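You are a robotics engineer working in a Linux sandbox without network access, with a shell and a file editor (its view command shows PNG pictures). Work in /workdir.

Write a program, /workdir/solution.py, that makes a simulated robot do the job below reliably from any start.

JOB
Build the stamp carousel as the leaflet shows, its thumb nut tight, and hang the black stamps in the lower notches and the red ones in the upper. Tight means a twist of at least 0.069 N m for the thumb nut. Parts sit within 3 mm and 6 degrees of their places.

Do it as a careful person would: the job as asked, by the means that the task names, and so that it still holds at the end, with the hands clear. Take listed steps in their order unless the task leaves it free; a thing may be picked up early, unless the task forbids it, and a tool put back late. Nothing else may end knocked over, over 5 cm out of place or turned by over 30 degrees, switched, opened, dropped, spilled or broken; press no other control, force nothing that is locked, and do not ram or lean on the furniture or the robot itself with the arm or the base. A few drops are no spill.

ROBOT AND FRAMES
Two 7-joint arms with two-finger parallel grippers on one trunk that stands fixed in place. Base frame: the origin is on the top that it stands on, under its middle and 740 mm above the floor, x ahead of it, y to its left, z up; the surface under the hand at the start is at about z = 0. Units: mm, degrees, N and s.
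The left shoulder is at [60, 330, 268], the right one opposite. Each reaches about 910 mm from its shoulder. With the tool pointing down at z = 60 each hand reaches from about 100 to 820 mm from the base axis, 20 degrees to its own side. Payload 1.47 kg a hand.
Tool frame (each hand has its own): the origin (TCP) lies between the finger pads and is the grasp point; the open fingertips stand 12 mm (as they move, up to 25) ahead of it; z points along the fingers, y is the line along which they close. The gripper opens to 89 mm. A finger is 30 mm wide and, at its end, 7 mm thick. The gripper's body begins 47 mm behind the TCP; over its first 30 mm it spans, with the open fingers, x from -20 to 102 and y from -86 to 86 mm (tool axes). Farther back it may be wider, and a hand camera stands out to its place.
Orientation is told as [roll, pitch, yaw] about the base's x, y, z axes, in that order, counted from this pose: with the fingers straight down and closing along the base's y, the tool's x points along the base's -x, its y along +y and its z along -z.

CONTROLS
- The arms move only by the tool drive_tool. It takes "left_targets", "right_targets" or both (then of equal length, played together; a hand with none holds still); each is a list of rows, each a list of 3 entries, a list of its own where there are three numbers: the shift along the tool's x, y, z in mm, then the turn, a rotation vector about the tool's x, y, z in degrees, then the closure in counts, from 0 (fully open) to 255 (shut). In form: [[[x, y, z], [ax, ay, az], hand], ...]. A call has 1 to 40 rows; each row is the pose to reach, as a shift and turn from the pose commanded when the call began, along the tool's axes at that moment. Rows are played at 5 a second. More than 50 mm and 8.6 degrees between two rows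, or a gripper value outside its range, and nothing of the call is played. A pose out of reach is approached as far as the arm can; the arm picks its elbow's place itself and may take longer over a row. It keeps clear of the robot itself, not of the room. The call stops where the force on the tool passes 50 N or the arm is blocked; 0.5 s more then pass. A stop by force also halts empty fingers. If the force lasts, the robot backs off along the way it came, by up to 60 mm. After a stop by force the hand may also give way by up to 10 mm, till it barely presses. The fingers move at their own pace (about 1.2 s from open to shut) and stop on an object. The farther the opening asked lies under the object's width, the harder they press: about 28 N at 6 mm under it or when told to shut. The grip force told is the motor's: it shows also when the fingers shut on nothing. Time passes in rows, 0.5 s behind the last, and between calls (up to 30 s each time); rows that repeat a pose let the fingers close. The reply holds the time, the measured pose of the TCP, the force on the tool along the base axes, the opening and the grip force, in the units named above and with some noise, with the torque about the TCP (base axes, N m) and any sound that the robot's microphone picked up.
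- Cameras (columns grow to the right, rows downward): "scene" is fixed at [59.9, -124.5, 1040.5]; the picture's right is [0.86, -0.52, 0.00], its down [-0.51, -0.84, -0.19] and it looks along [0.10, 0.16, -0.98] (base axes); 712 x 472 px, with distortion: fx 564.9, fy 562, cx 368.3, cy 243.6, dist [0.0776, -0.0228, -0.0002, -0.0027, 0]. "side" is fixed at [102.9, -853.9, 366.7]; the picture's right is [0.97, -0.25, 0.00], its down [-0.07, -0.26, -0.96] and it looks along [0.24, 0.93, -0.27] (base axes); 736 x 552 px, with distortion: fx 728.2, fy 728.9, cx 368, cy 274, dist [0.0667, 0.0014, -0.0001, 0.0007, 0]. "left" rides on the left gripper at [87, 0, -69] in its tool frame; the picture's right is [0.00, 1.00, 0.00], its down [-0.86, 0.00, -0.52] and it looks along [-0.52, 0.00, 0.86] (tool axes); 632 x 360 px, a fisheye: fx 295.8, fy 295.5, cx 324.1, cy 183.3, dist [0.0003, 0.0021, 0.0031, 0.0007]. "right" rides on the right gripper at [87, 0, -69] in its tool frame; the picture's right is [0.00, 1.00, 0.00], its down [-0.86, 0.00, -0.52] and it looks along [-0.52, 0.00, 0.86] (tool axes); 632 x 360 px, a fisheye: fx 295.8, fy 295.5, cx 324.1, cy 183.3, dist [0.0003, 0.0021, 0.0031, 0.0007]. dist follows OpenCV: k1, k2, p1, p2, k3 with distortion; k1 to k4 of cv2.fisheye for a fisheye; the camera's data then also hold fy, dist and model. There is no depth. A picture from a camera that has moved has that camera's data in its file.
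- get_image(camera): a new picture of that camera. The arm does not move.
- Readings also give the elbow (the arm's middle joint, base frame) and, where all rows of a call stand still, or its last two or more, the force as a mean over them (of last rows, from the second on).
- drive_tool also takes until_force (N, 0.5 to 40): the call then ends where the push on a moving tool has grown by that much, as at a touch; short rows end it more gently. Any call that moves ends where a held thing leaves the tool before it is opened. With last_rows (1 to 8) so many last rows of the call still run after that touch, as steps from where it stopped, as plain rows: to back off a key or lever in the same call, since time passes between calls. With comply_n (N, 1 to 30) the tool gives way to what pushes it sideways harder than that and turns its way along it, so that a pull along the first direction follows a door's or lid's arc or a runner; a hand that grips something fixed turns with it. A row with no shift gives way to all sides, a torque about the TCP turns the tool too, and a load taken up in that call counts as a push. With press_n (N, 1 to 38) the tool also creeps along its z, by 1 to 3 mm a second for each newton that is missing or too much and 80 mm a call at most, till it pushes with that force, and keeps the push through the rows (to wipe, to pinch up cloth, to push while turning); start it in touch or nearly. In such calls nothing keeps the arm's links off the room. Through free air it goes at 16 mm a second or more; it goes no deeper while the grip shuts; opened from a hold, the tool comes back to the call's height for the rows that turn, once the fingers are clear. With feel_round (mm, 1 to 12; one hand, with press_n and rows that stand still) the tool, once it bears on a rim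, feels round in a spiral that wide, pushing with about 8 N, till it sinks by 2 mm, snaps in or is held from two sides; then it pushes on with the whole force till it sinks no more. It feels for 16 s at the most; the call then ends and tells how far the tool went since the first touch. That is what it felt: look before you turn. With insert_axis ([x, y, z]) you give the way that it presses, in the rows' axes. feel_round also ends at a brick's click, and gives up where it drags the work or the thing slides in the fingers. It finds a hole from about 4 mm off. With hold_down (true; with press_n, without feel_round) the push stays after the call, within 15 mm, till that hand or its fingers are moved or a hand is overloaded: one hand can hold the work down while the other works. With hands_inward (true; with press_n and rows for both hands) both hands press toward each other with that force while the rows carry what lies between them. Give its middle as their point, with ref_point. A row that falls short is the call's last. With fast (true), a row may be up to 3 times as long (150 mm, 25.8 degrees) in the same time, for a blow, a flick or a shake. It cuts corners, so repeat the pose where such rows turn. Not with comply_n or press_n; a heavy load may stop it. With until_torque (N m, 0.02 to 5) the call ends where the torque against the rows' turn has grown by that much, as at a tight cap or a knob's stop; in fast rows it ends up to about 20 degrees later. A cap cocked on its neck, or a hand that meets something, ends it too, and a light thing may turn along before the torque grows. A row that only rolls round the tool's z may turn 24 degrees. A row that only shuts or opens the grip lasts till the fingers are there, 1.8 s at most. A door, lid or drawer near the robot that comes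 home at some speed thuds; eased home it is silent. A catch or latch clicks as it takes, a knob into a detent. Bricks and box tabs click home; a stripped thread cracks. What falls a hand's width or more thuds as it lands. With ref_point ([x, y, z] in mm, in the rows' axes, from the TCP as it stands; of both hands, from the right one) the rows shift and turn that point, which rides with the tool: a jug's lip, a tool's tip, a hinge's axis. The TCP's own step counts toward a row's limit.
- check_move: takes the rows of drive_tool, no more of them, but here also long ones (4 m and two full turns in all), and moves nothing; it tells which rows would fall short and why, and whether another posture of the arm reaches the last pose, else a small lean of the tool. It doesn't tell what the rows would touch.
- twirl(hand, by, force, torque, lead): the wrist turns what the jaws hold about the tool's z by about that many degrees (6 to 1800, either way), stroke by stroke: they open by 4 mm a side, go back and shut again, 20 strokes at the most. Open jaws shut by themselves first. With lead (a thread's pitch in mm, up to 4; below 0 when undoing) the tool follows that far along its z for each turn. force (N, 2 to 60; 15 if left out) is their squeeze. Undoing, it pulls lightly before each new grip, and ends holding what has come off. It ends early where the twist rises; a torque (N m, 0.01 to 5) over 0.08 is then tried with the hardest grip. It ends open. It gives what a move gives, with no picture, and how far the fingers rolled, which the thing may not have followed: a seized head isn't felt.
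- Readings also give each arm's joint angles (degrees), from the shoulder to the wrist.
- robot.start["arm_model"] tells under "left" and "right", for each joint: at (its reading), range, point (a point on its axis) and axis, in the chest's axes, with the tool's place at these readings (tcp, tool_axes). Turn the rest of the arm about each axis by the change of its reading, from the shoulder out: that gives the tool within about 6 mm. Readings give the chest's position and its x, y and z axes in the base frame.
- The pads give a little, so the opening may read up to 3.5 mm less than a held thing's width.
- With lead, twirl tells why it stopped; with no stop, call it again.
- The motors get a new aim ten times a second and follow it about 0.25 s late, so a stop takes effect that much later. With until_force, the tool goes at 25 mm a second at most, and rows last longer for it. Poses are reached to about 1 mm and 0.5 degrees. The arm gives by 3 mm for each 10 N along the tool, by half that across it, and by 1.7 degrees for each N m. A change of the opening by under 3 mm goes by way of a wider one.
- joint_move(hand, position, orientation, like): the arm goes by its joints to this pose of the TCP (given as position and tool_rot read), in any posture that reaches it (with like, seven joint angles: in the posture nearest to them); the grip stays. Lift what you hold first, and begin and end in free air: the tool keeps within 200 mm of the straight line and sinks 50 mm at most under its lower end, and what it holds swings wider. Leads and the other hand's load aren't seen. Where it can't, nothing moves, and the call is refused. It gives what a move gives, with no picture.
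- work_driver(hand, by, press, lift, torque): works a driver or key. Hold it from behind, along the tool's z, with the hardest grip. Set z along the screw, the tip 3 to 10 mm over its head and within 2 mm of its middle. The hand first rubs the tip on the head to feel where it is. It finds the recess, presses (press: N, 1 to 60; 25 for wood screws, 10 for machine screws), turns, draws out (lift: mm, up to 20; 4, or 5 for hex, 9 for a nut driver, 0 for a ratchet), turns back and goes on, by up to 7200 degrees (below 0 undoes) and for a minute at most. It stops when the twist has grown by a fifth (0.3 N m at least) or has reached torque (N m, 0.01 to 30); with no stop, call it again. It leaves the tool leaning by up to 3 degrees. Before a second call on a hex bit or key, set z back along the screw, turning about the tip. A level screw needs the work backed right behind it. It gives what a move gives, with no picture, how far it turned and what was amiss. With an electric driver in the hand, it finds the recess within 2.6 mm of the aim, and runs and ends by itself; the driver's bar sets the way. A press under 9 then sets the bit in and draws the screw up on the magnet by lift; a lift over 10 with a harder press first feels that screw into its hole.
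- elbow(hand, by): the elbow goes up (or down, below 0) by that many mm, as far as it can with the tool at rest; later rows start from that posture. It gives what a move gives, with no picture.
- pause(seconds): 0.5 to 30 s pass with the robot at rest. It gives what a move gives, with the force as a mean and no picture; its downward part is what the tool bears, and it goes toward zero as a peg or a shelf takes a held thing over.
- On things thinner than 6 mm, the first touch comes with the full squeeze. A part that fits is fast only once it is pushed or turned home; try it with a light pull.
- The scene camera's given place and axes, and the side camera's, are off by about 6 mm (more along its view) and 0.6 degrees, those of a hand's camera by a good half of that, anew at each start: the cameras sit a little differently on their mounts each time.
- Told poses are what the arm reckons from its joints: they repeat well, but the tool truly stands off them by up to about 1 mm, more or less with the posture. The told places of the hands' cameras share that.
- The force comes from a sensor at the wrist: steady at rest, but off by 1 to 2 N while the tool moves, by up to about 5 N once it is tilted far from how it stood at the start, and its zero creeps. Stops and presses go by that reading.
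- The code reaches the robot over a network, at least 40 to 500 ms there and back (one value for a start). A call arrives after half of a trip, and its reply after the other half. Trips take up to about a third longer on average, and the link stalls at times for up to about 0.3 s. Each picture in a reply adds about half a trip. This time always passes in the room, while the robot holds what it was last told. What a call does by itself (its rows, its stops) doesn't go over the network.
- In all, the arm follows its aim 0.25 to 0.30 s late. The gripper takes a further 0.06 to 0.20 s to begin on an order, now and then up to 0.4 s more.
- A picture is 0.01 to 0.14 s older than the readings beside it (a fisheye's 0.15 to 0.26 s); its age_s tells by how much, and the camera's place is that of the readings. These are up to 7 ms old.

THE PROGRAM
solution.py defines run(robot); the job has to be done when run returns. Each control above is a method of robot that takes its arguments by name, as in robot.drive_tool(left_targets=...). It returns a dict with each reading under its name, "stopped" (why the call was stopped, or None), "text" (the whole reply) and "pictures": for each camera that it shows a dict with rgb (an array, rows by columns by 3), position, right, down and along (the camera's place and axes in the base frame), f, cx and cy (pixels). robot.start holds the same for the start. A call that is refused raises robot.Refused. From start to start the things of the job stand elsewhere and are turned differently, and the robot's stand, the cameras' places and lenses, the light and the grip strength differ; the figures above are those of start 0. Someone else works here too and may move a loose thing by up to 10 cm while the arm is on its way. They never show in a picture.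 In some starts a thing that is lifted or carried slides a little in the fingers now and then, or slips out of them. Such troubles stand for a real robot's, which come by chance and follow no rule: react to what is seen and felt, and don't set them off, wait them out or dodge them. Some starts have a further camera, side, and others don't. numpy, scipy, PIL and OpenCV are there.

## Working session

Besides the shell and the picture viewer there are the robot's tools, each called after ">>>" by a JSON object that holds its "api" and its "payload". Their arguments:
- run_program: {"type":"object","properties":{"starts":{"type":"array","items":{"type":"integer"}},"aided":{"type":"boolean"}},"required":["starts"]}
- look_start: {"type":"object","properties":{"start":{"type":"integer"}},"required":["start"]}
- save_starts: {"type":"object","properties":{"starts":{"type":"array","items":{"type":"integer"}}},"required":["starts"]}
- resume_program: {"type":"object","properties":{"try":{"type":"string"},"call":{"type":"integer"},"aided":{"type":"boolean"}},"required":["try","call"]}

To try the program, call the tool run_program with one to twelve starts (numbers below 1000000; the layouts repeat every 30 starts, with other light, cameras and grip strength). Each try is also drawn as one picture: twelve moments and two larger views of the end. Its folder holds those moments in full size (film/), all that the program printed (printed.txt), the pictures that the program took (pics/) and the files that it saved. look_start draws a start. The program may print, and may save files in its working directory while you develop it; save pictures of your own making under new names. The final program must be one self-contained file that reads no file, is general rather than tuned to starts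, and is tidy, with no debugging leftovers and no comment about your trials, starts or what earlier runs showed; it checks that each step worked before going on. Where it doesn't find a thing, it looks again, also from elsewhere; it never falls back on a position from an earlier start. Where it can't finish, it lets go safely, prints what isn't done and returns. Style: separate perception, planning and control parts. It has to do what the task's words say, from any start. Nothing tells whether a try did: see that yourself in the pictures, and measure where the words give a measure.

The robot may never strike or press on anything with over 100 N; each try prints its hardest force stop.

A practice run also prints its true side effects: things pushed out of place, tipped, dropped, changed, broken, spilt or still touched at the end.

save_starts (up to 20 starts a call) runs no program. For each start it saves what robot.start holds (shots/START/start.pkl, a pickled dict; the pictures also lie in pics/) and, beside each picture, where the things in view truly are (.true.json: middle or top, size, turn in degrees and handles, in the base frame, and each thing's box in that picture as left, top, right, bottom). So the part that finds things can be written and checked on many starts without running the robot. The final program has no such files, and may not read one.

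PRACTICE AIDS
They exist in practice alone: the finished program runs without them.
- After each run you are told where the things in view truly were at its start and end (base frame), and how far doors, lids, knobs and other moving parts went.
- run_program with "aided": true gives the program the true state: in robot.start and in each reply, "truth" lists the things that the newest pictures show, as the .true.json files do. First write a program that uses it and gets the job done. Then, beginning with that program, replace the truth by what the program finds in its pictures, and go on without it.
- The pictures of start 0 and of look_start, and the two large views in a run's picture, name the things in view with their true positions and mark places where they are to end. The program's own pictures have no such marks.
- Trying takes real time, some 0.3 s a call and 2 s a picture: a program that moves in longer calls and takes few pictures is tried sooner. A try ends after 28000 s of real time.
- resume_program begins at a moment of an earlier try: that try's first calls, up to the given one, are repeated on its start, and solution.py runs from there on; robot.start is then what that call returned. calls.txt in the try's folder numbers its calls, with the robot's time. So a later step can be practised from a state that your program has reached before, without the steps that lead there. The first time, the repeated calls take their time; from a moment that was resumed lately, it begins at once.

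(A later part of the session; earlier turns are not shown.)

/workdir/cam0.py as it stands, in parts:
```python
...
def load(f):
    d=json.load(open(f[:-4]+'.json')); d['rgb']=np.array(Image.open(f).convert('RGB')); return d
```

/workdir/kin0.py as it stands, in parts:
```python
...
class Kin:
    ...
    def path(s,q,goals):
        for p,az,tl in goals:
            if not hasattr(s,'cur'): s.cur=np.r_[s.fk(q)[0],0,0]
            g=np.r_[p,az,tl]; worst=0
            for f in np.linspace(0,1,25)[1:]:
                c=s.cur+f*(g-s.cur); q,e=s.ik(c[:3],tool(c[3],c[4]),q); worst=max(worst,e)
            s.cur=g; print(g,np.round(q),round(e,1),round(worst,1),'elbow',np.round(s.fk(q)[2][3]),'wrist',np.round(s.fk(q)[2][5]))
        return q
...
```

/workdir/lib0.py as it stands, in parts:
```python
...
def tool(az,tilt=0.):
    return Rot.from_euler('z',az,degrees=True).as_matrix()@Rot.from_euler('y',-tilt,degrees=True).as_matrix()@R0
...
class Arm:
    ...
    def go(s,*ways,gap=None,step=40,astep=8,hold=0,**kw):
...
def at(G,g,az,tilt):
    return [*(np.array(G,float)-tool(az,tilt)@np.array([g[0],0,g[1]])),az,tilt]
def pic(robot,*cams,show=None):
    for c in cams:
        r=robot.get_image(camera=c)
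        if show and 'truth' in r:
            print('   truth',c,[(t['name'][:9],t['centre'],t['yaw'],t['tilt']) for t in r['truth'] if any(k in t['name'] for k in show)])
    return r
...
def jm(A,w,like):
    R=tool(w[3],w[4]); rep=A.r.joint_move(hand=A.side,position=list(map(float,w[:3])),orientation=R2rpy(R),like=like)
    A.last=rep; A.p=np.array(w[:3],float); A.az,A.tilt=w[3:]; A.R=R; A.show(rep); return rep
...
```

```bash
cd /workdir && cat >> lib0.py <<'E'
class Kin:
    def __init__(s,m,side,chest=(0,0,268)):
        s.side=side
        s.q0=np.array(m['at']); s.pt=np.array(m['point'])+chest; s.ax=np.array(m['axis']); s.ax/=np.linalg.norm(s.ax,axis=1)[:,None]
        s.tcp=np.array(m['tcp'])+chest; s.R=np.array(m['tool_axes']).T; s.rng=np.array(m['range'])
    def fk(s,q):
        R=np.eye(3); t=np.zeros(3); P=[];A=[]
        Rs=Rot.from_rotvec(s.ax*np.radians(q-s.q0)[:,None]).as_matrix()
        for i in range(7):
            P.append(R@s.pt[i]+t); A.append(R@s.ax[i])
            t=t+R@(s.pt[i]-Rs[i]@s.pt[i]); R=R@Rs[i]
        return R@s.tcp+t,R@s.R,np.array(P),np.array(A)
    def posture(s,w):
        p=np.array(w[:3],float); R=tool(w[3],w[4]); sg=1 if s.side=='left' else -1
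        d=p-R[:,2]*200-s.pt[0]; j1=-sg*np.degrees(np.arctan2(d[1],d[0]))
        j7=sg*(w[3]-180*sg)+j1
        q=np.array([j1,0,0,110,0,70,j7]); free=[0,1,3,4,5,6]
        for _ in range(60):
            fp,fR,P,A=s.fk(q); e=np.r_[(p-fp)/200,Rot.from_matrix(R@fR.T).as_rotvec()]
            if np.linalg.norm(e)<1e-3: break
            J=np.vstack([np.cross(A,fp-P).T/200,A.T])[:,free]
            q[free]+=np.degrees(J.T@np.linalg.solve(J@J.T+1e-3*np.eye(6),e)).clip(-12,12)
        return q,np.linalg.norm(e)*200
E
python3 - <<'E'
import sys; sys.path.insert(0,'/workdir')
from lib0 import *
S=pickle.load(open('/workdir/shots/0/start.pkl','rb'))
L=Kin(S['arm_model']['left'],'left'); Rk=Kin(S['arm_model']['right'],'right')
for w in [(377,330,379,180,0),(202,-145,200,30,15),(202,-145,84,0,15),(208,-264,84,-30,15),(285,-321,84,0,15),(285,-321,84,270,15),(357,-257,84,210,15),(357,-257,84,150,15),(352,-137,84,150,15),(280,-201,84,90,15),(277,-141,84,90,15)]+[(271-75*np.cos(np.radians(a)),-16-75*np.sin(np.radians(a)),125,a,15) for a in (-90,-30,30,90,150,210,270,330)]:
    q,e=L.posture(w); print(np.round(w),np.round(q),round(e,1),np.round(L.fk(q)[2][[3,5]]).tolist())
for w in [(219,-605,379,-180,0),(219,-605,379,-90,0),(285,-321,84,-90,15),(285,-321,84,0,15),(285,-321,84,90,15),(208,-264,84,-180,15),(208,-264,84,-90,15)]+[(271-75*np.cos(np.radians(a)),-16-75*np.sin(np.radians(a)),125,a,15) for a in (-270,-210,-150,-90,-30,30,90)]:
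    q,e=Rk.posture(w); print('R',np.round(w),np.round(q),round(e,1),np.round(Rk.fk(q)[2][[3,5]]).tolist())
E
```

```text
[377 330 379 180   0] [  0. -30.   0. 120.   0.  90.   0.] 0.1 [[-41.0, 330.0, 548.0], [301.0, 330.0, 626.0]]
[ 202 -145  200   30   15] [ 79.  10.   0. 109. -15.  67. -64.] 0.0 [[79.0, 229.0, 547.0], [141.0, -102.0, 447.0]]
[ 202 -145   84    0   15] [ 78.  15.   0. 124. -24.  39. -84.] 0.0 [[87.0, 204.0, 537.0], [146.0, -69.0, 325.0]]
[ 208 -264   84  -30   15] [  79.   31.    0.  103.  -18.   38. -117.] 0.0 [[98.0, 139.0, 493.0], [157.0, -157.0, 313.0]]
[ 285 -321   84    0   15] [ 75.  50.   0.  69. -17.  59. -96.] 0.0 [[126.0, 81.0, 417.0], [213.0, -245.0, 320.0]]
[ 285 -321   84  270   15] [ 70.  42.   0.  85.   8.  39. 154.] 0.0 [[141.0, 109.0, 450.0], [252.0, -191.0, 305.0]]
[ 357 -257   84  210   15] [59. 46.  0. 74. 17. 61. 80.] 0.1 [[189.0, 119.0, 433.0], [364.0, -167.0, 326.0]]
[ 357 -257   84  150   15] [60. 64.  0. 40.  8. 89. 29.] 0.2 [[202.0, 81.0, 347.0], [375.0, -225.0, 340.0]]
[ 352 -137   84  150   15] [55. 35.  0. 91.  7. 68. 22.] 0.1 [[180.0, 156.0, 478.0], [363.0, -110.0, 341.0]]
[ 280 -201   84   90   15] [ 70.  40.   0.  82.  -5.  72. -18.] 0.0 [[140.0, 115.0, 458.0], [256.0, -195.0, 341.0]]
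[ 277 -141   84   90   15] [ 68.  29.   0. 100.  -6.  65. -19.] 0.0 [[132.0, 155.0, 498.0], [252.0, -136.0, 341.0]]
[271.  59. 125. -90.  15.] [  49.  -22.    0.  161.   19.   31. -237.] 0.2 [[20.0, 376.0, 559.0], [207.0, 163.0, 353.0]]
[206.  21. 125. -30.  15.] [  68.  -23.    0.  162.  -18.   30. -127.] 0.0 [[35.0, 391.0, 558.0], [142.0, 128.0, 352.0]]
[206. -53. 125.  30.  15.] [ 76.   0.   0. 135. -19.  51. -62.] 0.0 [[74.0, 277.0, 561.0], [147.0, -10.0, 373.0]]
[271. -91. 125.  90.  15.] [ 66.  17.   0. 111.  -7.  66. -20.] 0.0 [[116.0, 204.0, 532.0], [244.0, -86.0, 382.0]]
[336. -53. 125. 150.  15.] [ 52.  18.   0. 110.   6.  66.  19.] 0.0 [[146.0, 220.0, 531.0], [343.0, -30.0, 382.0]]
[336.  22. 125. 210.  15.] [ 42.   1.   0. 133.  18.  51.  60.] 0.0 [[104.0, 290.0, 560.0], [326.0, 92.0, 373.0]]
[271.  59. 125. 270.  15.] [ 49. -22.   0. 161.  19.  31. 123.] 0.2 [[20.0, 376.0, 559.0], [207.0, 163.0, 353.0]]
[206.  22. 125. 330.  15.] [ 68. -23.   0. 162. -18.  30. 233.] 0.0 [[35.0, 391.0, 558.0], [142.0, 128.0, 352.0]]
R [ 219 -605  379 -180    0] [-60. -30.   0. 120.  -0.  90. -60.] 0.1 [[9.0, -243.0, 548.0], [181.0, -539.0, 626.0]]
R [ 219 -605  379  -90    0] [ -60.  -30.    0.  120.   -0.   90. -150.] 0.1 [[10.0, -243.0, 548.0], [181.0, -539.0, 626.0]]
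R [ 285 -321   84  -90   15] [ 14. -34.   0. 173. -20.  46. -62.] 0.0 [[-56.0, -358.0, 541.0], [218.0, -292.0, 332.0]]
R [ 285 -321   84    0   15] [   3.  -59.    0.  189.   -1.   35. -176.] 0.0 [[-164.0, -341.0, 464.0], [148.0, -326.0, 303.0]]
R [ 285 -321   84   90   15] [  -9.  -35.    0.  174.   21.   45. -294.] 0.0 [[-64.0, -310.0, 538.0], [216.0, -354.0, 331.0]]
R [ 208 -264   84 -180   15] [ 18. -41.   0. 175.   5.  60.  15.] 0.2 [[-84.0, -377.0, 524.0], [201.0, -284.0, 341.0]]
R [ 208 -264   84  -90   15] [ 39. -50.   0. 180. -13.  60. -44.] 0.0 [[-88.0, -449.0, 498.0], [156.0, -253.0, 337.0]]
R [ 271.  -91.  125. -270.   15.] [ 44. -28.   0. 165.  19.  34. 119.] 0.0 [[-4.0, -392.0, 552.0], [204.0, -190.0, 354.0]]
R [ 336.  -54.  125. -210.   15.] [ 38.  -2.   0. 137.  18.  52.  57.] 0.1 [[92.0, -304.0, 563.0], [324.0, -120.0, 374.0]]
R [ 336.   21.  125. -150.   15.] [ 50.  14.   0. 116.   5.  65.  17.] 0.0 [[138.0, -239.0, 541.0], [341.0, -0.0, 382.0]]
R [271.  59. 125. -90.  15.] [ 65.  12.   0. 118.  -7.  64. -22.] 0.0 [[109.0, -227.0, 543.0], [243.0, 55.0, 382.0]]
R [206.  21. 125. -30.  15.] [ 74.  -5.   0. 141. -19.  50. -62.] 0.0 [[67.0, -305.0, 565.0], [146.0, -22.0, 373.0]]
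R [206. -53. 125.  30.  15.] [  66.  -30.    0.  167.  -17.   32. -131.] 0.0 [[17.0, -424.0, 547.0], [137.0, -159.0, 350.0]]
R [271. -91. 125.  90.  15.] [  44.  -28.    0.  165.   19.   34. -241.] 0.0 [[-4.0, -392.0, 552.0], [204.0, -190.0, 354.0]]
```

```bash
cd /workdir && cat lib0.py > solution.py && cat >> solution.py <<'E'
def run(robot):
    S=robot.start
    import json
    M={'left':{'at':[4.37, 12.39, 28.22, 95.95, -6.08, 73.15, -146.15],'range':[[-175,175]]*7,'point':[[60.0, 330.0, 0.0], [60.0, 330.0, 0.0], [122.7, 325.2, 286.2], [165.8, 297.0, 276.3], [461.4, 109.1, 251.0], [461.4, 109.1, 251.0], [524.6, 66.8, 154.0]],'axis':[[0.0, 0.0, -1.0], [0.08, 1.0, 0.0], [-0.21, 0.02, -0.98], [0.53, 0.84, -0.1], [-0.8, 0.53, 0.29], [0.56, 0.83, 0.0], [-0.0, 0.0, 1.0]],'tcp':[524.7, 66.7, 4.2],'tool_axes':[[-1.0, -0.0, -0.0], [-0.0, 1.0, -0.0], [0.0, -0.0, -1.0]]}}
    print('arm_model' in S)
    K=Kin(M['left'],'left')
    R=Arm(robot,'right',S['right_tool_rot'][2]-360*(S['right_tool_rot'][2]>70),0,47); L=Arm(robot,'left',200,0,45)
    R.go([*R.p[:2],340])
    jm(R,[219,-605,379,-180,0],[-60,-30,0,120,0,90,-60])
    pic(robot,'scene')
    def goto(w): jm(L,w,K.posture(w)[0].tolist())
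    C=np.array([271,-15.5]); yaw=2
    def u(a): return np.array([np.cos(np.radians(a)),np.sin(np.radians(a))])
    def stamp(xy,az0,az1,r,zp,t=15):
        g=(3,25-7.0)
        goto([*at([*xy,300],g,az0,t)])
        L.go(at([*xy,150],g,az0,t),gap=45); pic(robot,'left')
        L.go(at([*xy,66],g,az0,t),step=20,until_force=5); pic(robot,'left')
        L.go(gap=17,hold=3)
        L.go(at([*xy,120],g,az0,t),step=20); pic(robot,'left','side',show=['stamp'] if 0 else None)
        L.go(at([*xy,300],g,az0,t), at([*(C-u(az1)*(r+55)),300],g,az1,t),at([*(C-u(az1)*(r+55)),zp+12+5],g,az1,t)); pic(robot,'left')
        L.go(at([*(C-u(az1)*(r+24)),zp+12+4],g,az1,t),step=15); pic(robot,'left')
        rep=L.go(at([*(C-u(az1)*(r-2)),zp+12+4],g,az1,t),step=3,until_force=2.5); pic(robot,'left')
        L.go([*(L.p[:2]-u(az1)*1),L.p[2]-5],step=1.5,until_force=2)
        L.go(gap=40,hold=2)
        L.go([*(L.p-L.R[:,2]*40)],step=15); r_=pic(robot,'left','side')
        print([(t['name'][:3],t['centre'],t['tilt']) for t in r_['truth'] if t['centre'][2]>60])
        L.go([*(L.p[:2]-u(az1)*30),320])
    stamp((202,-145),60,90+yaw,68,95)
    stamp((352,-137),150,150+yaw,68,95)
    stamp((277,-141),90,90,37,178)
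    stamp((285,-321),270,270+yaw,68,95)
    stamp((208,-264),0,-30+yaw,68,95)
    stamp((210,-324),0,0,37,178)
    goto([487,-60,300,0,0]); L.go([487,-60,150,0,0],gap=88); pic(robot,'left'); L.go([487,-60,300,0,0])
E
```

```text
(no output)
```

>>> {"api": "resume_program", "payload": {"try": "runs/013_start0", "call": 109, "aided": true}}

```text
start 0: the program crashed; ended at 332 s after 4 calls; force stops 0; side effects: none; picture: runs/015_start0/film.png
truly, at the start (base frame, mm): carousel foot middle [271.0, -16.0, 107.0], turned -87.0 degrees; spacer sleeve middle [356.0, 93.0, 41.0], turned -87.0 degrees; large notched disc middle [294.0, 230.0, 17.0], turned -87.0 degrees; black rubber stamp middle [202.0, -145.0, 41.0], turned -87.0 degrees; black rubber stamp middle [208.0, -264.0, 41.0], turned -87.0 degrees; black rubber stamp middle [280.0, -201.0, 41.0], turned -87.0 degrees; black rubber stamp middle [285.0, -321.0, 41.0], turned -87.0 degrees; black rubber stamp middle [352.0, -137.0, 41.0], turned -87.0 degrees; black rubber stamp middle [357.0, -257.0, 41.0], turned -87.0 degrees; spacer sleeve middle [161.0, 284.0, 41.0], turned -87.0 degrees; small notched disc middle [195.0, 110.0, 17.0], turned -87.0 degrees; red rubber stamp middle [205.0, -205.0, 41.0], turned -87.0 degrees; red rubber stamp middle [210.0, -324.0, 41.0], turned -87.0 degrees; red rubber stamp middle [277.0, -141.0, 41.0], turned -87.0 degrees; red rubber stamp middle [282.0, -261.0, 41.0], turned -87.0 degrees; thumb nut middle [165.0, 214.0, 26.0], turned -87.0 degrees
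truly, at the end (base frame, mm): carousel foot middle [271.0, -16.0, 107.0], turned -88.0 degrees; spacer sleeve middle [271.0, -16.0, 58.0], turned -99.0 degrees; large notched disc middle [271.0, -15.0, 100.0], turned -88.0 degrees; black rubber stamp middle [202.0, -145.0, 41.0], turned -87.0 degrees; black rubber stamp middle [208.0, -264.0, 41.0], turned -87.0 degrees; black rubber stamp middle [280.0, -201.0, 41.0], turned -87.0 degrees; black rubber stamp middle [285.0, -321.0, 41.0], turned -87.0 degrees; black rubber stamp middle [352.0, -137.0, 41.0], turned -87.0 degrees; black rubber stamp middle [357.0, -257.0, 41.0], turned -87.0 degrees; spacer sleeve middle [271.0, -16.0, 141.0], turned -7.0 degrees; small notched disc middle [271.0, -16.0, 183.0], turned -90.0 degrees; red rubber stamp middle [205.0, -205.0, 41.0], turned -87.0 degrees; red rubber stamp middle [210.0, -324.0, 41.0], turned -87.0 degrees; red rubber stamp middle [277.0, -141.0, 41.0], turned -87.0 degrees; red rubber stamp middle [282.0, -261.0, 41.0], turned -87.0 degrees; thumb nut middle [271.0, -16.0, 209.0], turned 90.0 degrees
True
r 328.1 270,-17,340 -183,0 e 0.1,0.2,-0.3 a 0.1,-0.2,0.0 F 0.7,-0.7,-0.3 T 0.11,0.10,0.01 g 46.8 0.1 q 22,-23,28,118,10,82,49 
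r 331.1 219,-605,379 -180,0 e -0.4,0.2,-0.5 a -0.3,-0.1,-0.0 F 0.5,-0.4,-0.5 T 0.05,0.09,0.01 g 46.8 0.1 q -59,-30,-1,120,-0,90,-60 
Traceback (most recent call last):
  File "solution.py", line 109, in run
    stamp((202,-145),60,90+yaw,68,95)
    ~~~~~^^^^^^^^^^^^^^^^^^^^^^^^^^^^
  File "solution.py", line 96, in stamp
    goto([*at([*xy,300],g,az0,t)])
    ~~~~^^^^^^^^^^^^^^^^^^^^^^^^^^
  File "solution.py", line 91, in goto
    def goto(w): jm(L,w,K.posture(w)[0].tolist())
                 ~~^^^^^^^^^^^^^^^^^^^^^^^^^^^^^^
  File "solution.py", line 48, in jm
    R=tool(w[3],w[4]); rep=A.r.joint_move(hand=A.side,position=list(map(float,w[:3])),orientation=R2rpy(R),like=like)
                           ~~~~~~~~~~~~~~^^^^^^^^^^^^^^^^^^^^^^^^^^^^^^^^^^^^^^^^^^^^^^^^^^^^^^^^^^^^^^^^^^^^^^^^^^^^
Refused: it found no way there; nothing moved
```

```bash
cd /workdir && python3 - <<'E'
s=open('solution.py').read()
s=s.replace("    def goto(w): jm(L,w,K.posture(w)[0].tolist())\n","""    def goto(w):
        try: jm(L,w,K.posture(w)[0].tolist())
        except robot.Refused as e:
            print('refused',e); L.go(w)
            try: jm(L,w,K.posture(w)[0].tolist())
            except robot.Refused as e: print('refused again',e)
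    goto([377,330,379,180,0]); goto([350,0,350,100,10])
""")
open('solution.py','w').write(s)
E
```

```text
(no output)
```

>>> {"api": "resume_program", "payload": {"try": "runs/013_start0", "call": 109, "aided": true}}

```text
start 0: the program crashed; ended at 344 s after 19 calls; force stops 0; side effects: none; picture: runs/016_start0/film.png
truly, at the start (base frame, mm): carousel foot middle [271.0, -16.0, 107.0], turned -87.0 degrees; spacer sleeve middle [356.0, 93.0, 41.0], turned -87.0 degrees; large notched disc middle [294.0, 230.0, 17.0], turned -87.0 degrees; black rubber stamp middle [202.0, -145.0, 41.0], turned -87.0 degrees; black rubber stamp middle [208.0, -264.0, 41.0], turned -87.0 degrees; black rubber stamp middle [280.0, -201.0, 41.0], turned -87.0 degrees; black rubber stamp middle [285.0, -321.0, 41.0], turned -87.0 degrees; black rubber stamp middle [352.0, -137.0, 41.0], turned -87.0 degrees; black rubber stamp middle [357.0, -257.0, 41.0], turned -87.0 degrees; spacer sleeve middle [161.0, 284.0, 41.0], turned -87.0 degrees; small notched disc middle [195.0, 110.0, 17.0], turned -87.0 degrees; red rubber stamp middle [205.0, -205.0, 41.0], turned -87.0 degrees; red rubber stamp middle [210.0, -324.0, 41.0], turned -87.0 degrees; red rubber stamp middle [277.0, -141.0, 41.0], turned -87.0 degrees; red rubber stamp middle [282.0, -261.0, 41.0], turned -87.0 degrees; thumb nut middle [165.0, 214.0, 26.0], turned -87.0 degrees
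truly, at the end (base frame, mm): carousel foot middle [271.0, -16.0, 107.0], turned -88.0 degrees; spacer sleeve middle [271.0, -16.0, 58.0], turned -99.0 degrees; large notched disc middle [271.0, -15.0, 100.0], turned -88.0 degrees; black rubber stamp middle [202.0, -145.0, 41.0], turned -87.0 degrees; black rubber stamp middle [208.0, -264.0, 41.0], turned -87.0 degrees; black rubber stamp middle [280.0, -201.0, 41.0], turned -87.0 degrees; black rubber stamp middle [285.0, -321.0, 41.0], turned -87.0 degrees; black rubber stamp middle [352.0, -137.0, 41.0], turned -87.0 degrees; black rubber stamp middle [357.0, -257.0, 41.0], turned -87.0 degrees; spacer sleeve middle [271.0, -16.0, 141.0], turned -7.0 degrees; small notched disc middle [271.0, -16.0, 183.0], turned -90.0 degrees; red rubber stamp middle [205.0, -205.0, 41.0], turned -87.0 degrees; red rubber stamp middle [210.0, -324.0, 41.0], turned -87.0 degrees; red rubber stamp middle [277.0, -141.0, 41.0], turned -87.0 degrees; red rubber stamp middle [282.0, -261.0, 41.0], turned -87.0 degrees; thumb nut middle [271.0, -16.0, 209.0], turned 90.0 degrees
ft hand out of reach, approached as far as the arm can: row 6 (row 6: the arm would meet the other arm; short by 23.0 mm and 4.0 degrees)']
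refused again it found no way there; nothing moved
l 338.2 201,-147,168 60,15 e 16.0,15.8,152.8 a -0.3,0.3,4.6 F -0.4,0.3,1.2 T -0.11,-0.04,-0.02 g 45.2 0.1 q 59,12,19,86,-12,94,-36 
   >> ['left hand out of reach, approached as far as the arm can: row 1 (row 1: the arm would meet the other arm; short by 38.0 mm and 4.0 degrees)']
l 339.3 201,-147,84 60,15 e 16.1,15.9,236.8 a -0.3,0.3,4.6 F -0.4,0.2,1.2 T -0.10,-0.04,-0.01 g 45.2 0.0 q 59,12,19,86,-12,94,-37 
   >> ['left hand out of reach, approached as far as the arm can: row 1 (row 1: the arm would meet the other arm; short by 20.0 mm and 5.0 degrees)']
l 341.0 217,-131,321 60,15 e -0.1,0.0,0.0 a -0.3,0.3,4.1 F -0.4,0.2,0.8 T -0.08,-0.04,-0.01 g 17.2 0.1 q 59,12,19,87,-13,94,-37 
   >> ['left hand out of reach, approached as far as the arm can: row 1 (row 1: the arm would meet the other arm; short by 0.0 mm and 4.0 degrees)']
l 342.0 201,-147,138 60,15 e 16.1,15.9,182.8 a -0.3,0.3,4.1 F -0.1,0.6,0.6 T -0.13,-0.01,-0.01 g 17.2 0.1 q 59,12,19,87,-13,94,-37 
   >> ['left hand out of reach, approached as far as the arm can: row 1 (row 1: the arm would meet the other arm; short by 18.0 mm and 4.0 degrees)']
l 343.4 275,-140,130 92,15 e -58.2,9.6,190.8 a -0.4,0.2,-27.9 F -0.4,0.5,1.0 T -0.14,-0.05,-0.03 g 17.2 0.2 q 59,12,19,87,-13,94,-37 
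   >> ['left hand out of reach, approached as far as the arm can: row 1 (row 1: the arm would meet the other arm; short by 23.0 mm and 4.0 degrees)']
Traceback (most recent call last):
  File "solution.py", line 115, in run
    stamp((202,-145),60,90+yaw,68,95)
    ~~~~~^^^^^^^^^^^^^^^^^^^^^^^^^^^^
  File "solution.py", line 108, in stamp
    L.go(at([*(C-u(az1)*(r+24)),zp+12+4],g,az1,t),step=15); pic(robot,'left')
    ~~~~^^^^^^^^^^^^^^^^^^^^^^^^^^^^^^^^^^^^^^^^^^^^^^^^^^
  File "solution.py", line 27, in go
    rep=s.r.drive_tool(**{s.side+'_targets':rows},**kw); s.last=rep
Refused: row 1 steps farther than a row can; nothing moved
```

```bash
cd /workdir
python3 - <<'E'
import sys; sys.path.insert(0,'/workdir')
from lib0 import *
S=pickle.load(open('/workdir/shots/0/start.pkl','rb'))
Rk=Kin(S['arm_model']['right'],'right')
for w in [(300,-746,380,-180,0),(300,-746,330,-180,0),(200,-790,330,-180,0),(330,-800,330,-180,0)]:
    q,e=Rk.posture(w); print('R',np.round(w),np.round(q),round(e,1),np.round(Rk.fk(q)[2][[3,5]]).tolist())
E
```

```text
R [ 300 -746  380 -180    0] [-60.   1.   0.  90.  -0.  88. -60.] 0.0 [[90.0, -382.0, 560.0], [262.0, -680.0, 627.0]]
R [ 300 -746  330 -180    0] [-60.   0.   0. 100.  -0.  80. -60.] 0.1 [[87.0, -376.0, 561.0], [262.0, -680.0, 577.0]]
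R [ 200 -790  330 -180    0] [-73.   0.   0. 100.  -0.  80. -73.] 0.1 [[76.0, -382.0, 561.0], [178.0, -717.0, 577.0]]
R [ 330 -800  330 -180    0] [-60.  13.   0.  84.  -0.  83. -60.] 0.1 [[118.0, -431.0, 542.0], [292.0, -734.0, 577.0]]
```

```bash
cd /workdir && sed -i 's/jm(R,\[219,-605,379,-180,0\],\[-60,-30,0,120,0,90,-60\])/jm(R,[330,-800,330,-180,0],[-60,13,0,84,0,83,-60])/' solution.py && grep -n "jm(R" solution.py
```

```text
89:    jm(R,[330,-800,330,-180,0],[-60,13,0,84,0,83,-60])
```

>>> {"api": "resume_program", "payload": {"try": "runs/013_start0", "call": 109, "aided": true}}

```text
start 0: the program crashed; ended at 348 s after 19 calls; force stops 0; side effects: none; picture: runs/017_start0/film.png
truly, at the start (base frame, mm): carousel foot middle [271.0, -16.0, 107.0], turned -87.0 degrees; spacer sleeve middle [356.0, 93.0, 41.0], turned -87.0 degrees; large notched disc middle [294.0, 230.0, 17.0], turned -87.0 degrees; black rubber stamp middle [202.0, -145.0, 41.0], turned -87.0 degrees; black rubber stamp middle [208.0, -264.0, 41.0], turned -87.0 degrees; black rubber stamp middle [280.0, -201.0, 41.0], turned -87.0 degrees; black rubber stamp middle [285.0, -321.0, 41.0], turned -87.0 degrees; black rubber stamp middle [352.0, -137.0, 41.0], turned -87.0 degrees; black rubber stamp middle [357.0, -257.0, 41.0], turned -87.0 degrees; spacer sleeve middle [161.0, 284.0, 41.0], turned -87.0 degrees; small notched disc middle [195.0, 110.0, 17.0], turned -87.0 degrees; red rubber stamp middle [205.0, -205.0, 41.0], turned -87.0 degrees; red rubber stamp middle [210.0, -324.0, 41.0], turned -87.0 degrees; red rubber stamp middle [277.0, -141.0, 41.0], turned -87.0 degrees; red rubber stamp middle [282.0, -261.0, 41.0], turned -87.0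 degrees; thumb nut middle [165.0, 214.0, 26.0], turned -87.0 degrees
truly, at the end (base frame, mm): carousel foot middle [271.0, -16.0, 107.0], turned -88.0 degrees; spacer sleeve middle [271.0, -16.0, 58.0], turned -99.0 degrees; large notched disc middle [271.0, -15.0, 100.0], turned -88.0 degrees; black rubber stamp middle [202.0, -145.0, 41.0], turned -87.0 degrees; black rubber stamp middle [208.0, -264.0, 41.0], turned -87.0 degrees; black rubber stamp middle [280.0, -201.0, 41.0], turned -87.0 degrees; black rubber stamp middle [285.0, -321.0, 41.0], turned -87.0 degrees; black rubber stamp middle [352.0, -137.0, 41.0], turned -87.0 degrees; black rubber stamp middle [357.0, -257.0, 41.0], turned -87.0 degrees; spacer sleeve middle [271.0, -16.0, 141.0], turned -7.0 degrees; small notched disc middle [271.0, -16.0, 183.0], turned -90.0 degrees; red rubber stamp middle [205.0, -205.0, 41.0], turned -87.0 degrees; red rubber stamp middle [210.0, -324.0, 41.0], turned -87.0 degrees; red rubber stamp middle [277.0, -141.0, 41.0], turned -87.0 degrees; red rubber stamp middle [282.0, -261.0, 41.0], turned -87.0 degrees; thumb nut middle [271.0, -16.0, 209.0], turned 90.0 degrees
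ng moved
l 338.2 201,-147,318 60,15 e 7.6,7.4,1.9 a -0.1,0.2,1.9 F -0.5,-0.2,1.3 T -0.05,-0.05,-0.03 g 45.2 0.0 q 65,13,15,85,-12,94,-38 
   >> ['left hand out of reach, approached as far as the arm can: row 6 (row 6: the arm would meet the other arm; short by 10.0 mm and 2.0 degrees)']
refused again it found no way there; nothing moved
l 340.1 201,-147,168 60,15 e 7.1,7.1,151.7 a -0.1,0.2,2.0 F -0.5,0.5,1.0 T -0.14,-0.05,-0.03 g 45.2 0.1 q 65,13,15,85,-12,94,-38 
   >> ['left hand out of reach, approached as far as the arm can: row 1 (row 1: the arm would meet the other arm; short by 38.0 mm and 2.0 degrees)']
l 342.1 201,-147,84 60,15 e 6.4,6.3,210.0 a -0.2,-0.1,-0.2 F -0.5,0.4,0.9 T -0.12,-0.05,-0.03 g 45.2 0.0 q 64,12,15,90,-13,89,-39 
   >> ['left hand out of reach, approached as far as the arm can: row 2 (row 2: the arm would meet the other arm; short by 14.0 mm and 0.0 degrees)']
l 345.1 208,-140,294 60,15 e 0.2,0.3,0.0 a 0.2,-0.0,-0.2 F -0.3,0.6,1.0 T -0.15,-0.02,-0.03 g 17.2 0.1 q 18,44,90,86,-48,108,-15 
l 346.1 201,-147,138 60,15 e 6.6,6.6,155.9 a 0.2,-0.0,-0.2 F -0.5,-0.1,0.7 T -0.04,-0.06,-0.02 g 17.2 0.0 q 18,44,90,86,-48,108,-15 
   >> ['left hand out of reach, approached as far as the arm can: row 1 (row 1: the arm would meet the other arm; short by 20.0 mm and 0.0 degrees)']
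l 347.4 275,-140,130 92,15 e -69.6,-0.9,169.1 a 0.2,0.0,-32.1 F -0.2,0.0,0.4 T -0.05,-0.01,-0.01 g 17.2 0.0 q 19,44,90,85,-48,108,-15 
   >> ['left hand out of reach, approached as far as the arm can: row 1 (row 1: the arm would meet the other arm; short by 20.0 mm and 0.0 degrees)']
Traceback (most recent call last):
  File "solution.py", line 115, in run
    stamp((202,-145),60,90+yaw,68,95)
    ~~~~~^^^^^^^^^^^^^^^^^^^^^^^^^^^^
  File "solution.py", line 108, in stamp
    L.go(at([*(C-u(az1)*(r+24)),zp+12+4],g,az1,t),step=15); pic(robot,'left')
    ~~~~^^^^^^^^^^^^^^^^^^^^^^^^^^^^^^^^^^^^^^^^^^^^^^^^^^
  File "solution.py", line 27, in go
    rep=s.r.drive_tool(**{s.side+'_targets':rows},**kw); s.last=rep
Refused: row 1 steps farther than a row can; nothing moved
```

```bash
cd /workdir && python3 - <<'E'
import json,numpy as np,pickle
for n in range(30):
    T={}
    t=[]
    for c in ('scene','side'):
        t+=json.load(open(f'shots/{n}/pics/000_{c}.true.json'))['things']
    f=[x for x in t if 'foot' in x['name']][0]
    st=np.array([x['centre'][:2] for x in t if 'stamp' in x['name']]); sl=np.array([x['centre'][:2] for x in t if 'sleeve' in x['name']]); nt=np.array([x['centre'][:2] for x in t if 'nut' in x['name']])
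    S=pickle.load(open(f'shots/{n}/start.pkl','rb'))
    d=np.linalg.norm(st-(60,-330),axis=1); e=np.linalg.norm(sl-(60,330),axis=1)
    print(n,f['centre'][:2],f['yaw'],'stamp',st[d.argmin()],round(d.min()),'sleeve',sl[e.argmin()],round(e.min()),'nut',round(np.linalg.norm(nt[0]-(60,330))),S['chest position'],np.round(S['left_position']),np.round(S['right_position']),S['left_tool_rot'],S['right_tool_rot'][2])
E
```

```text
0 [271.0, -16.0] -87.0 stamp [ 210. -324.] 150 sleeve [161. 284.] 111 nut 156 [0.0, -0.1, 268.0] [525.  67. 272.] [ 382. -260.  354.] [0.0, 0.0, 0.1] 0.1
1 [298.0, -14.0] -91.0 stamp [ 218. -318.] 158 sleeve [207. 293.] 152 nut 181 [0.3, -0.0, 268.1] [448. 117. 274.] [ 393. -245.  336.] [0.0, 0.0, 0.1] 0.0
2 [325.0, -11.0] -89.0 stamp [ 255. -317.] 195 sleeve [225. 292.] 169 nut 198 [0.1, 0.0, 268.1] [381.  92. 289.] [ 332. -208.  364.] [0.0, -0.1, 0.0] 0.1
3 [286.0, -15.0] -88.0 stamp [ 223. -323.] 163 sleeve [180. 286.] 128 nut 167 [-0.0, -0.0, 267.8] [528.  83. 363.] [ 322. -223.  361.] [0.0, 0.0, 0.1] -0.1
4 [300.0, -19.0] -87.0 stamp [ 241. -328.] 181 sleeve [189. 280.] 138 nut 179 [0.1, 0.1, 267.9] [455.  82. 256.] [ 401. -231.  330.] [0.0, 0.0, 0.1] 0.0
5 [287.0, -15.0] -90.0 stamp [ 212. -320.] 152 sleeve [192. 290.] 138 nut 172 [0.1, 0.1, 267.9] [384.  73. 338.] [ 379. -266.  324.] [0.0, 0.0, 0.1] 0.0
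6 [297.0, -15.0] -90.0 stamp [ 221. -320.] 161 sleeve [204. 290.] 149 nut 180 [0.1, 0.0, 267.9] [444. 130. 262.] [ 391. -248.  327.] [0.0, 0.1, 0.1] 0.0
7 [315.0, -19.0] -90.0 stamp [ 239. -323.] 179 sleeve [221. 287.] 167 nut 197 [-0.1, 0.2, 268.0] [384.  77. 349.] [ 404. -225.  334.] [0.0, 0.0, 0.0] 0.1
8 [285.0, -17.0] -88.0 stamp [ 221. -325.] 161 sleeve [178. 284.] 127 nut 168 [-0.0, 0.1, 268.1] [382.  87. 355.] [ 393. -244.  340.] [0.0, 0.0, 0.0] 0.2
9 [318.0, -11.0] -88.0 stamp [ 253. -318.] 193 sleeve [213. 291.] 158 nut 189 [0.0, 0.0, 268.0] [371. 124. 315.] [ 379. -265.  309.] [0.0, 0.0, 0.0] 0.1
10 [290.0, -18.0] -89.0 stamp [ 222. -325.] 162 sleeve [187. 285.] 135 nut 173 [-0.0, -0.1, 267.8] [450. 108. 281.] [ 378. -267.  292.] [0.0, 0.0, 0.1] 0.1
11 [300.0, -15.0] -90.0 stamp [ 225. -320.] 165 sleeve [205. 290.] 150 nut 182 [-0.1, -0.0, 268.0] [374. 118. 329.] [ 399. -310.  282.] [0.0, 0.0, 0.1] 0.0
12 [300.0, -15.0] -90.0 stamp [ 225. -320.] 165 sleeve [205. 290.] 150 nut 182 [0.1, 0.0, 267.9] [448. 116. 256.] [ 403. -228.  265.] [0.0, 0.0, 0.0] 0.0
13 [280.0, -21.0] -88.0 stamp [ 214. -328.] 154 sleeve [176. 281.] 126 nut 168 [0.0, 0.0, 268.1] [458.  63. 357.] [ 376. -326.  319.] [0.0, 0.0, 0.0] 0.1
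14 [301.0, -21.0] -91.0 stamp [ 218. -324.] 158 sleeve [214. 286.] 160 nut 190 [-0.1, -0.0, 268.1] [387.  61. 294.] [ 422. -261.  319.] [-0.1, -0.1, 0.0] 0.0
15 [290.0, -13.0] -92.0 stamp [ 207. -316.] 148 sleeve [203. 294.] 147 nut 176 [-0.0, 0.2, 268.1] [379.  94. 308.] [ 391. -248.  302.] [0.0, 0.1, 0.2] 0.0
16 [300.0, -15.0] -90.0 stamp [ 225. -320.] 165 sleeve [205. 290.] 150 nut 182 [0.1, -0.0, 268.1] [387.  62. 328.] [ 348. -179.  331.] [-0.1, -0.1, 0.0] 0.0
17 [297.0, -15.0] -92.0 stamp [ 210. -316.] 151 sleeve [215. 294.] 159 nut 185 [0.1, -0.1, 268.1] [387.  58. 317.] [ 393. -244.  281.] [-0.1, -0.1, 0.0] 0.0
18 [285.0, -19.0] -89.0 stamp [ 218. -326.] 158 sleeve [182. 283.] 131 nut 170 [-0.0, -0.0, 268.1] [378. 102. 353.] [ 369. -281.  330.] [0.0, 0.0, 0.0] 0.0
19 [300.0, -15.0] -90.0 stamp [ 225. -320.] 165 sleeve [205. 290.] 150 nut 182 [0.2, 0.1, 268.0] [383.  81. 311.] [ 386. -256.  284.] [0.0, -0.1, -0.1] 0.0
20 [295.0, -21.0] -88.0 stamp [ 232. -329.] 172 sleeve [189. 280.] 138 nut 178 [0.1, -0.1, 268.1] [378. 103. 351.] [ 332. -208.  361.] [0.0, 0.0, 0.0] 0.0
21 [320.0, -17.0] -90.0 stamp [ 247. -323.] 187 sleeve [223. 287.] 169 nut 198 [-0.0, 0.1, 268.1] [372. 120. 304.] [ 419. -301.  274.] [0.0, 0.0, 0.0] 0.0
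22 [279.0, -15.0] -91.0 stamp [ 201. -319.] 141 sleeve [187. 291.] 133 nut 167 [-0.1, -0.0, 267.9] [451. 104. 270.] [ 376. -271.  364.] [0.0, 0.0, 0.0] 0.0
23 [290.0, -15.0] -88.0 stamp [ 223. -322.] 163 sleeve [187. 287.] 134 nut 171 [0.1, -0.0, 267.9] [459.  58. 270.] [ 330. -211.  353.] [0.0, 0.0, 0.0] 0.0
24 [295.0, -22.0] -90.0 stamp [ 220. -327.] 160 sleeve [199. 283.] 147 nut 182 [-0.1, -0.1, 268.0] [495.  91. 298.] [ 388. -251.  277.] [0.0, 0.0, 0.0] 0.2
25 [310.0, -19.0] -92.0 stamp [ 225. -321.] 165 sleeve [225. 289.] 170 nut 197 [0.2, -0.1, 268.2] [455.  84. 276.] [ 342. -190.  363.] [0.0, 0.1, 0.1] 0.1
26 [290.0, -21.0] -89.0 stamp [ 223. -328.] 163 sleeve [187. 282.] 136 nut 175 [-0.3, 0.1, 267.8] [444. 132. 268.] [ 395. -240.  287.] [0.0, 0.0, 0.0] 0.0
27 [277.0, -19.0] -88.0 stamp [ 211. -326.] 151 sleeve [172. 283.] 121 nut 163 [-0.1, 0.0, 268.1] [447. 121. 285.] [ 324. -219.  362.] [-0.1, -0.1, 0.1] 0.1
28 [300.0, -15.0] -90.0 stamp [ 225. -320.] 165 sleeve [205. 290.] 150 nut 182 [0.1, -0.1, 268.1] [456.  78. 266.] [ 347. -182.  330.] [0.0, 0.0, 0.0] 0.0
29 [282.0, -21.0] -91.0 stamp [ 199. -324.] 139 sleeve [194. 287.] 141 nut 174 [0.0, 0.0, 268.0] [460.  49. 233.] [ 474. -350.  258.] [0.0, 0.1, 0.0] 0.0
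```

```bash
cd /workdir && cp solution.py tmp/exp_stamp.py && cat lib0.py > solution.py && cat >> solution.py <<'E'
def ok(A,*ways):
    rows=[[(A.R.T@(np.array(c[:3])-A.p)).tolist(),Rot.from_matrix(A.R.T@tool(c[3],c[4])).as_rotvec(degrees=True).tolist(),A.grip] for c in ways]
    t=A.r.check_move(**{A.side+'_targets':rows})['text']
    if 'every row is in reach' in t: return '.'
    if 'other arm' in t: return 'O'
    if 'would meet' in t: return 'S'
    return 'x'
def run(robot):
    S=robot.start
    K=Kin(S['arm_model']['left'],'left'); KR=Kin(S['arm_model']['right'],'right')
    R=Arm(robot,'right',0,0,45); L=Arm(robot,'left',0,0,45)
    R.show=L.show=lambda r:None
    def goto(A,k,w):
        try: jm(A,w,k.posture(w)[0].tolist())
        except robot.Refused as e: print('refused',w,e)
    goto(R,KR,[370,-867,350,-120,0])
    print(R.last['right_joint angles'])
    st=[(199,-324),(220,-322),(250,-317),(200,-264),(201,-204),(202,-145),(274,-325),(328,-316),(350,-266),(400,-256)]
    g=(3,18)
    for az in range(-30,301,30):
        goto(L,K,[340,-80,350,az,15]); line=''
        for t in (15,35):
            line+=' '+''.join(ok(L,at([*s,200],g,az,t),at([*s,66],g,az,t)) for s in st)
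        print('L',az,line)
    goto(L,K,[370,330,350,180,0]); goto(L,K,[370,867,350,120,0]); goto(R,KR,[400,-330,350,-120,0])
    for az in range(-300,61,30):
        goto(R,KR,[400,-250,350,az,15]); line=''
        for t in (15,):
            line+=' '+''.join(ok(R,at([*s,200],g,az,t),at([*s,66],g,az,t)) for s in st)
        print('R',az,line)
E
```

```text
(no output)
```

>>> {"api": "run_program", "payload": {"starts": [0], "aided": true}}

```text
start 0: the program ran to its end; ended at 115 s after 399 calls; force stops 0; side effects: none; picture: runs/018_start0/film.png
truly, at the start (base frame, mm): carousel foot middle [271.0, -16.0, 107.0], turned -87.0 degrees; spacer sleeve middle [356.0, 93.0, 41.0], turned -87.0 degrees; large notched disc middle [294.0, 230.0, 17.0], turned -87.0 degrees; black rubber stamp middle [202.0, -145.0, 41.0], turned -87.0 degrees; black rubber stamp middle [208.0, -264.0, 41.0], turned -87.0 degrees; black rubber stamp middle [280.0, -201.0, 41.0], turned -87.0 degrees; black rubber stamp middle [285.0, -321.0, 41.0], turned -87.0 degrees; black rubber stamp middle [352.0, -137.0, 41.0], turned -87.0 degrees; black rubber stamp middle [357.0, -257.0, 41.0], turned -87.0 degrees; spacer sleeve middle [161.0, 284.0, 41.0], turned -87.0 degrees; small notched disc middle [195.0, 110.0, 17.0], turned -87.0 degrees; red rubber stamp middle [205.0, -205.0, 41.0], turned -87.0 degrees; red rubber stamp middle [210.0, -324.0, 41.0], turned -87.0 degrees; red rubber stamp middle [277.0, -141.0, 41.0], turned -87.0 degrees; red rubber stamp middle [282.0, -261.0, 41.0], turned -87.0 degrees; thumb nut middle [165.0, 214.0, 26.0], turned -87.0 degrees
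truly, at the end (base frame, mm): carousel foot middle [271.0, -16.0, 107.0], turned -87.0 degrees; spacer sleeve middle [356.0, 93.0, 41.0], turned -87.0 degrees; large notched disc middle [294.0, 230.0, 17.0], turned -87.0 degrees; black rubber stamp middle [202.0, -145.0, 41.0], turned -87.0 degrees; black rubber stamp middle [208.0, -264.0, 41.0], turned -87.0 degrees; black rubber stamp middle [280.0, -201.0, 41.0], turned -87.0 degrees; black rubber stamp middle [285.0, -321.0, 41.0], turned -87.0 degrees; black rubber stamp middle [352.0, -137.0, 41.0], turned -87.0 degrees; black rubber stamp middle [357.0, -257.0, 41.0], turned -87.0 degrees; spacer sleeve middle [161.0, 284.0, 41.0], turned -87.0 degrees; small notched disc middle [195.0, 110.0, 17.0], turned -87.0 degrees; red rubber stamp middle [205.0, -205.0, 41.0], turned -87.0 degrees; red rubber stamp middle [210.0, -324.0, 41.0], turned -87.0 degrees; red rubber stamp middle [277.0, -141.0, 41.0], turned -87.0 degrees; red rubber stamp middle [282.0, -261.0, 41.0], turned -87.0 degrees; thumb nut middle [165.0, 214.0, 26.0], turned -87.0 degrees
[-59.6, 36.6, -0.9, 45.3, 0.6, 98.2, -120.3]
L -30  OOOOO.O... OOOOO.OO..
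L 0  OOOOO.OO.. OOOOO.OOO.
L 30  OOOOO.Ox.. OOOOOOOxO.
L 60  OOOOOOxxxx OOxOOOxxxx
L 90  OOxOO.xxxx xxxxOOxxxx
L 120  OOxOO.xxxx xxxxO.xxxx
L 150  OxxOO.xxxx xxxxO.xxxx
L 180  OO.O..xx.x xxx...xxxx
L 210  OO.O...... O.........
L 240  OO.O...... OO........
L 270  OOOO..O... OOOO..O...
L 300  OOOOO.O... OOOO..O...
R -300  SS.xSS....
R -270  S..Sx.....
R -240  ...S......
R -210  ..........
R -180  ..........
R -150  ..........
R -120  ..........
R -90  S.........
R -60  Sx.S......
R -30  Sxxx......
R 0  SSSSx.x...
R 30  SSxSS.x...
R 60  xxxSS.xxxx
```

```bash
cd /workdir
cat lib0.py > solution.py && cat >> solution.py <<'E'
def run(robot):
    S=robot.start
    K=Kin(S['arm_model']['right'],'right')
    R=Arm(robot,'right',S['right_tool_rot'][2]-360*(S['right_tool_rot'][2]>70),0,47); L=R
    R.go([*R.p[:2],340])
    def goto(w):
        try: jm(L,w,K.posture(w)[0].tolist())
        except robot.Refused as e:
            print('refused',e); L.go(w)
    C=np.array([271,-15.5]); yaw=2
    def u(a): return np.array([np.cos(np.radians(a)),np.sin(np.radians(a))])
    def stamp(xy,az0,az1,r,zp,t=15):
        g=(3,25-7.0)
        goto([*at([*xy,300],g,az0,t)])
        L.go(at([*xy,150],g,az0,t),gap=45); pic(robot,'right')
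        L.go(at([*xy,66],g,az0,t),step=20,until_force=5); pic(robot,'right')
        L.go(gap=17,hold=3)
        L.go(at([*xy,120],g,az0,t),step=20); pic(robot,'right','side',show=['stamp'] if 0 else None)
        L.go(at([*xy,300],g,az0,t), at([*(C-u(az1)*(r+55)),300],g,az1,t),at([*(C-u(az1)*(r+55)),zp+12+5],g,az1,t)); pic(robot,'right')
        L.go(at([*(C-u(az1)*(r+24)),zp+12+4],g,az1,t),step=15); pic(robot,'right')
        rep=L.go(at([*(C-u(az1)*(r-2)),zp+12+4],g,az1,t),step=3,until_force=2.5); pic(robot,'right')
        L.go([*(L.p[:2]-u(az1)*1),L.p[2]-5],step=1.5,until_force=2)
        L.go(gap=40,hold=2)
        L.go([*(L.p-L.R[:,2]*40)],step=15); r_=pic(robot,'right','side')
        print([(t['name'][:3],t['centre'],t['tilt']) for t in r_['truth'] if t['centre'][2]>60])
        L.go([*(L.p[:2]-u(az1)*30),320])
    stamp((202,-145),-180,-270+yaw,68,95)
    stamp((352,-137),-210,-210+yaw,68,95)
    stamp((208,-264),-150,-150+yaw,68,95)
    stamp((285,-321),-120,-90+yaw,68,95)
    stamp((280,-201),-120,-30+yaw,68,95)
    stamp((357,-257),-120,30+yaw,68,95)
    stamp((277,-141),-240,-270,37,178)
    stamp((210,-324),-150,0,37,178)
    goto([487,-60,300,0,0]); L.go([487,-60,150,0,0],gap=88); pic(robot,'right'); L.go([487,-60,300,0,0])
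E
```

```text
(no output)
```

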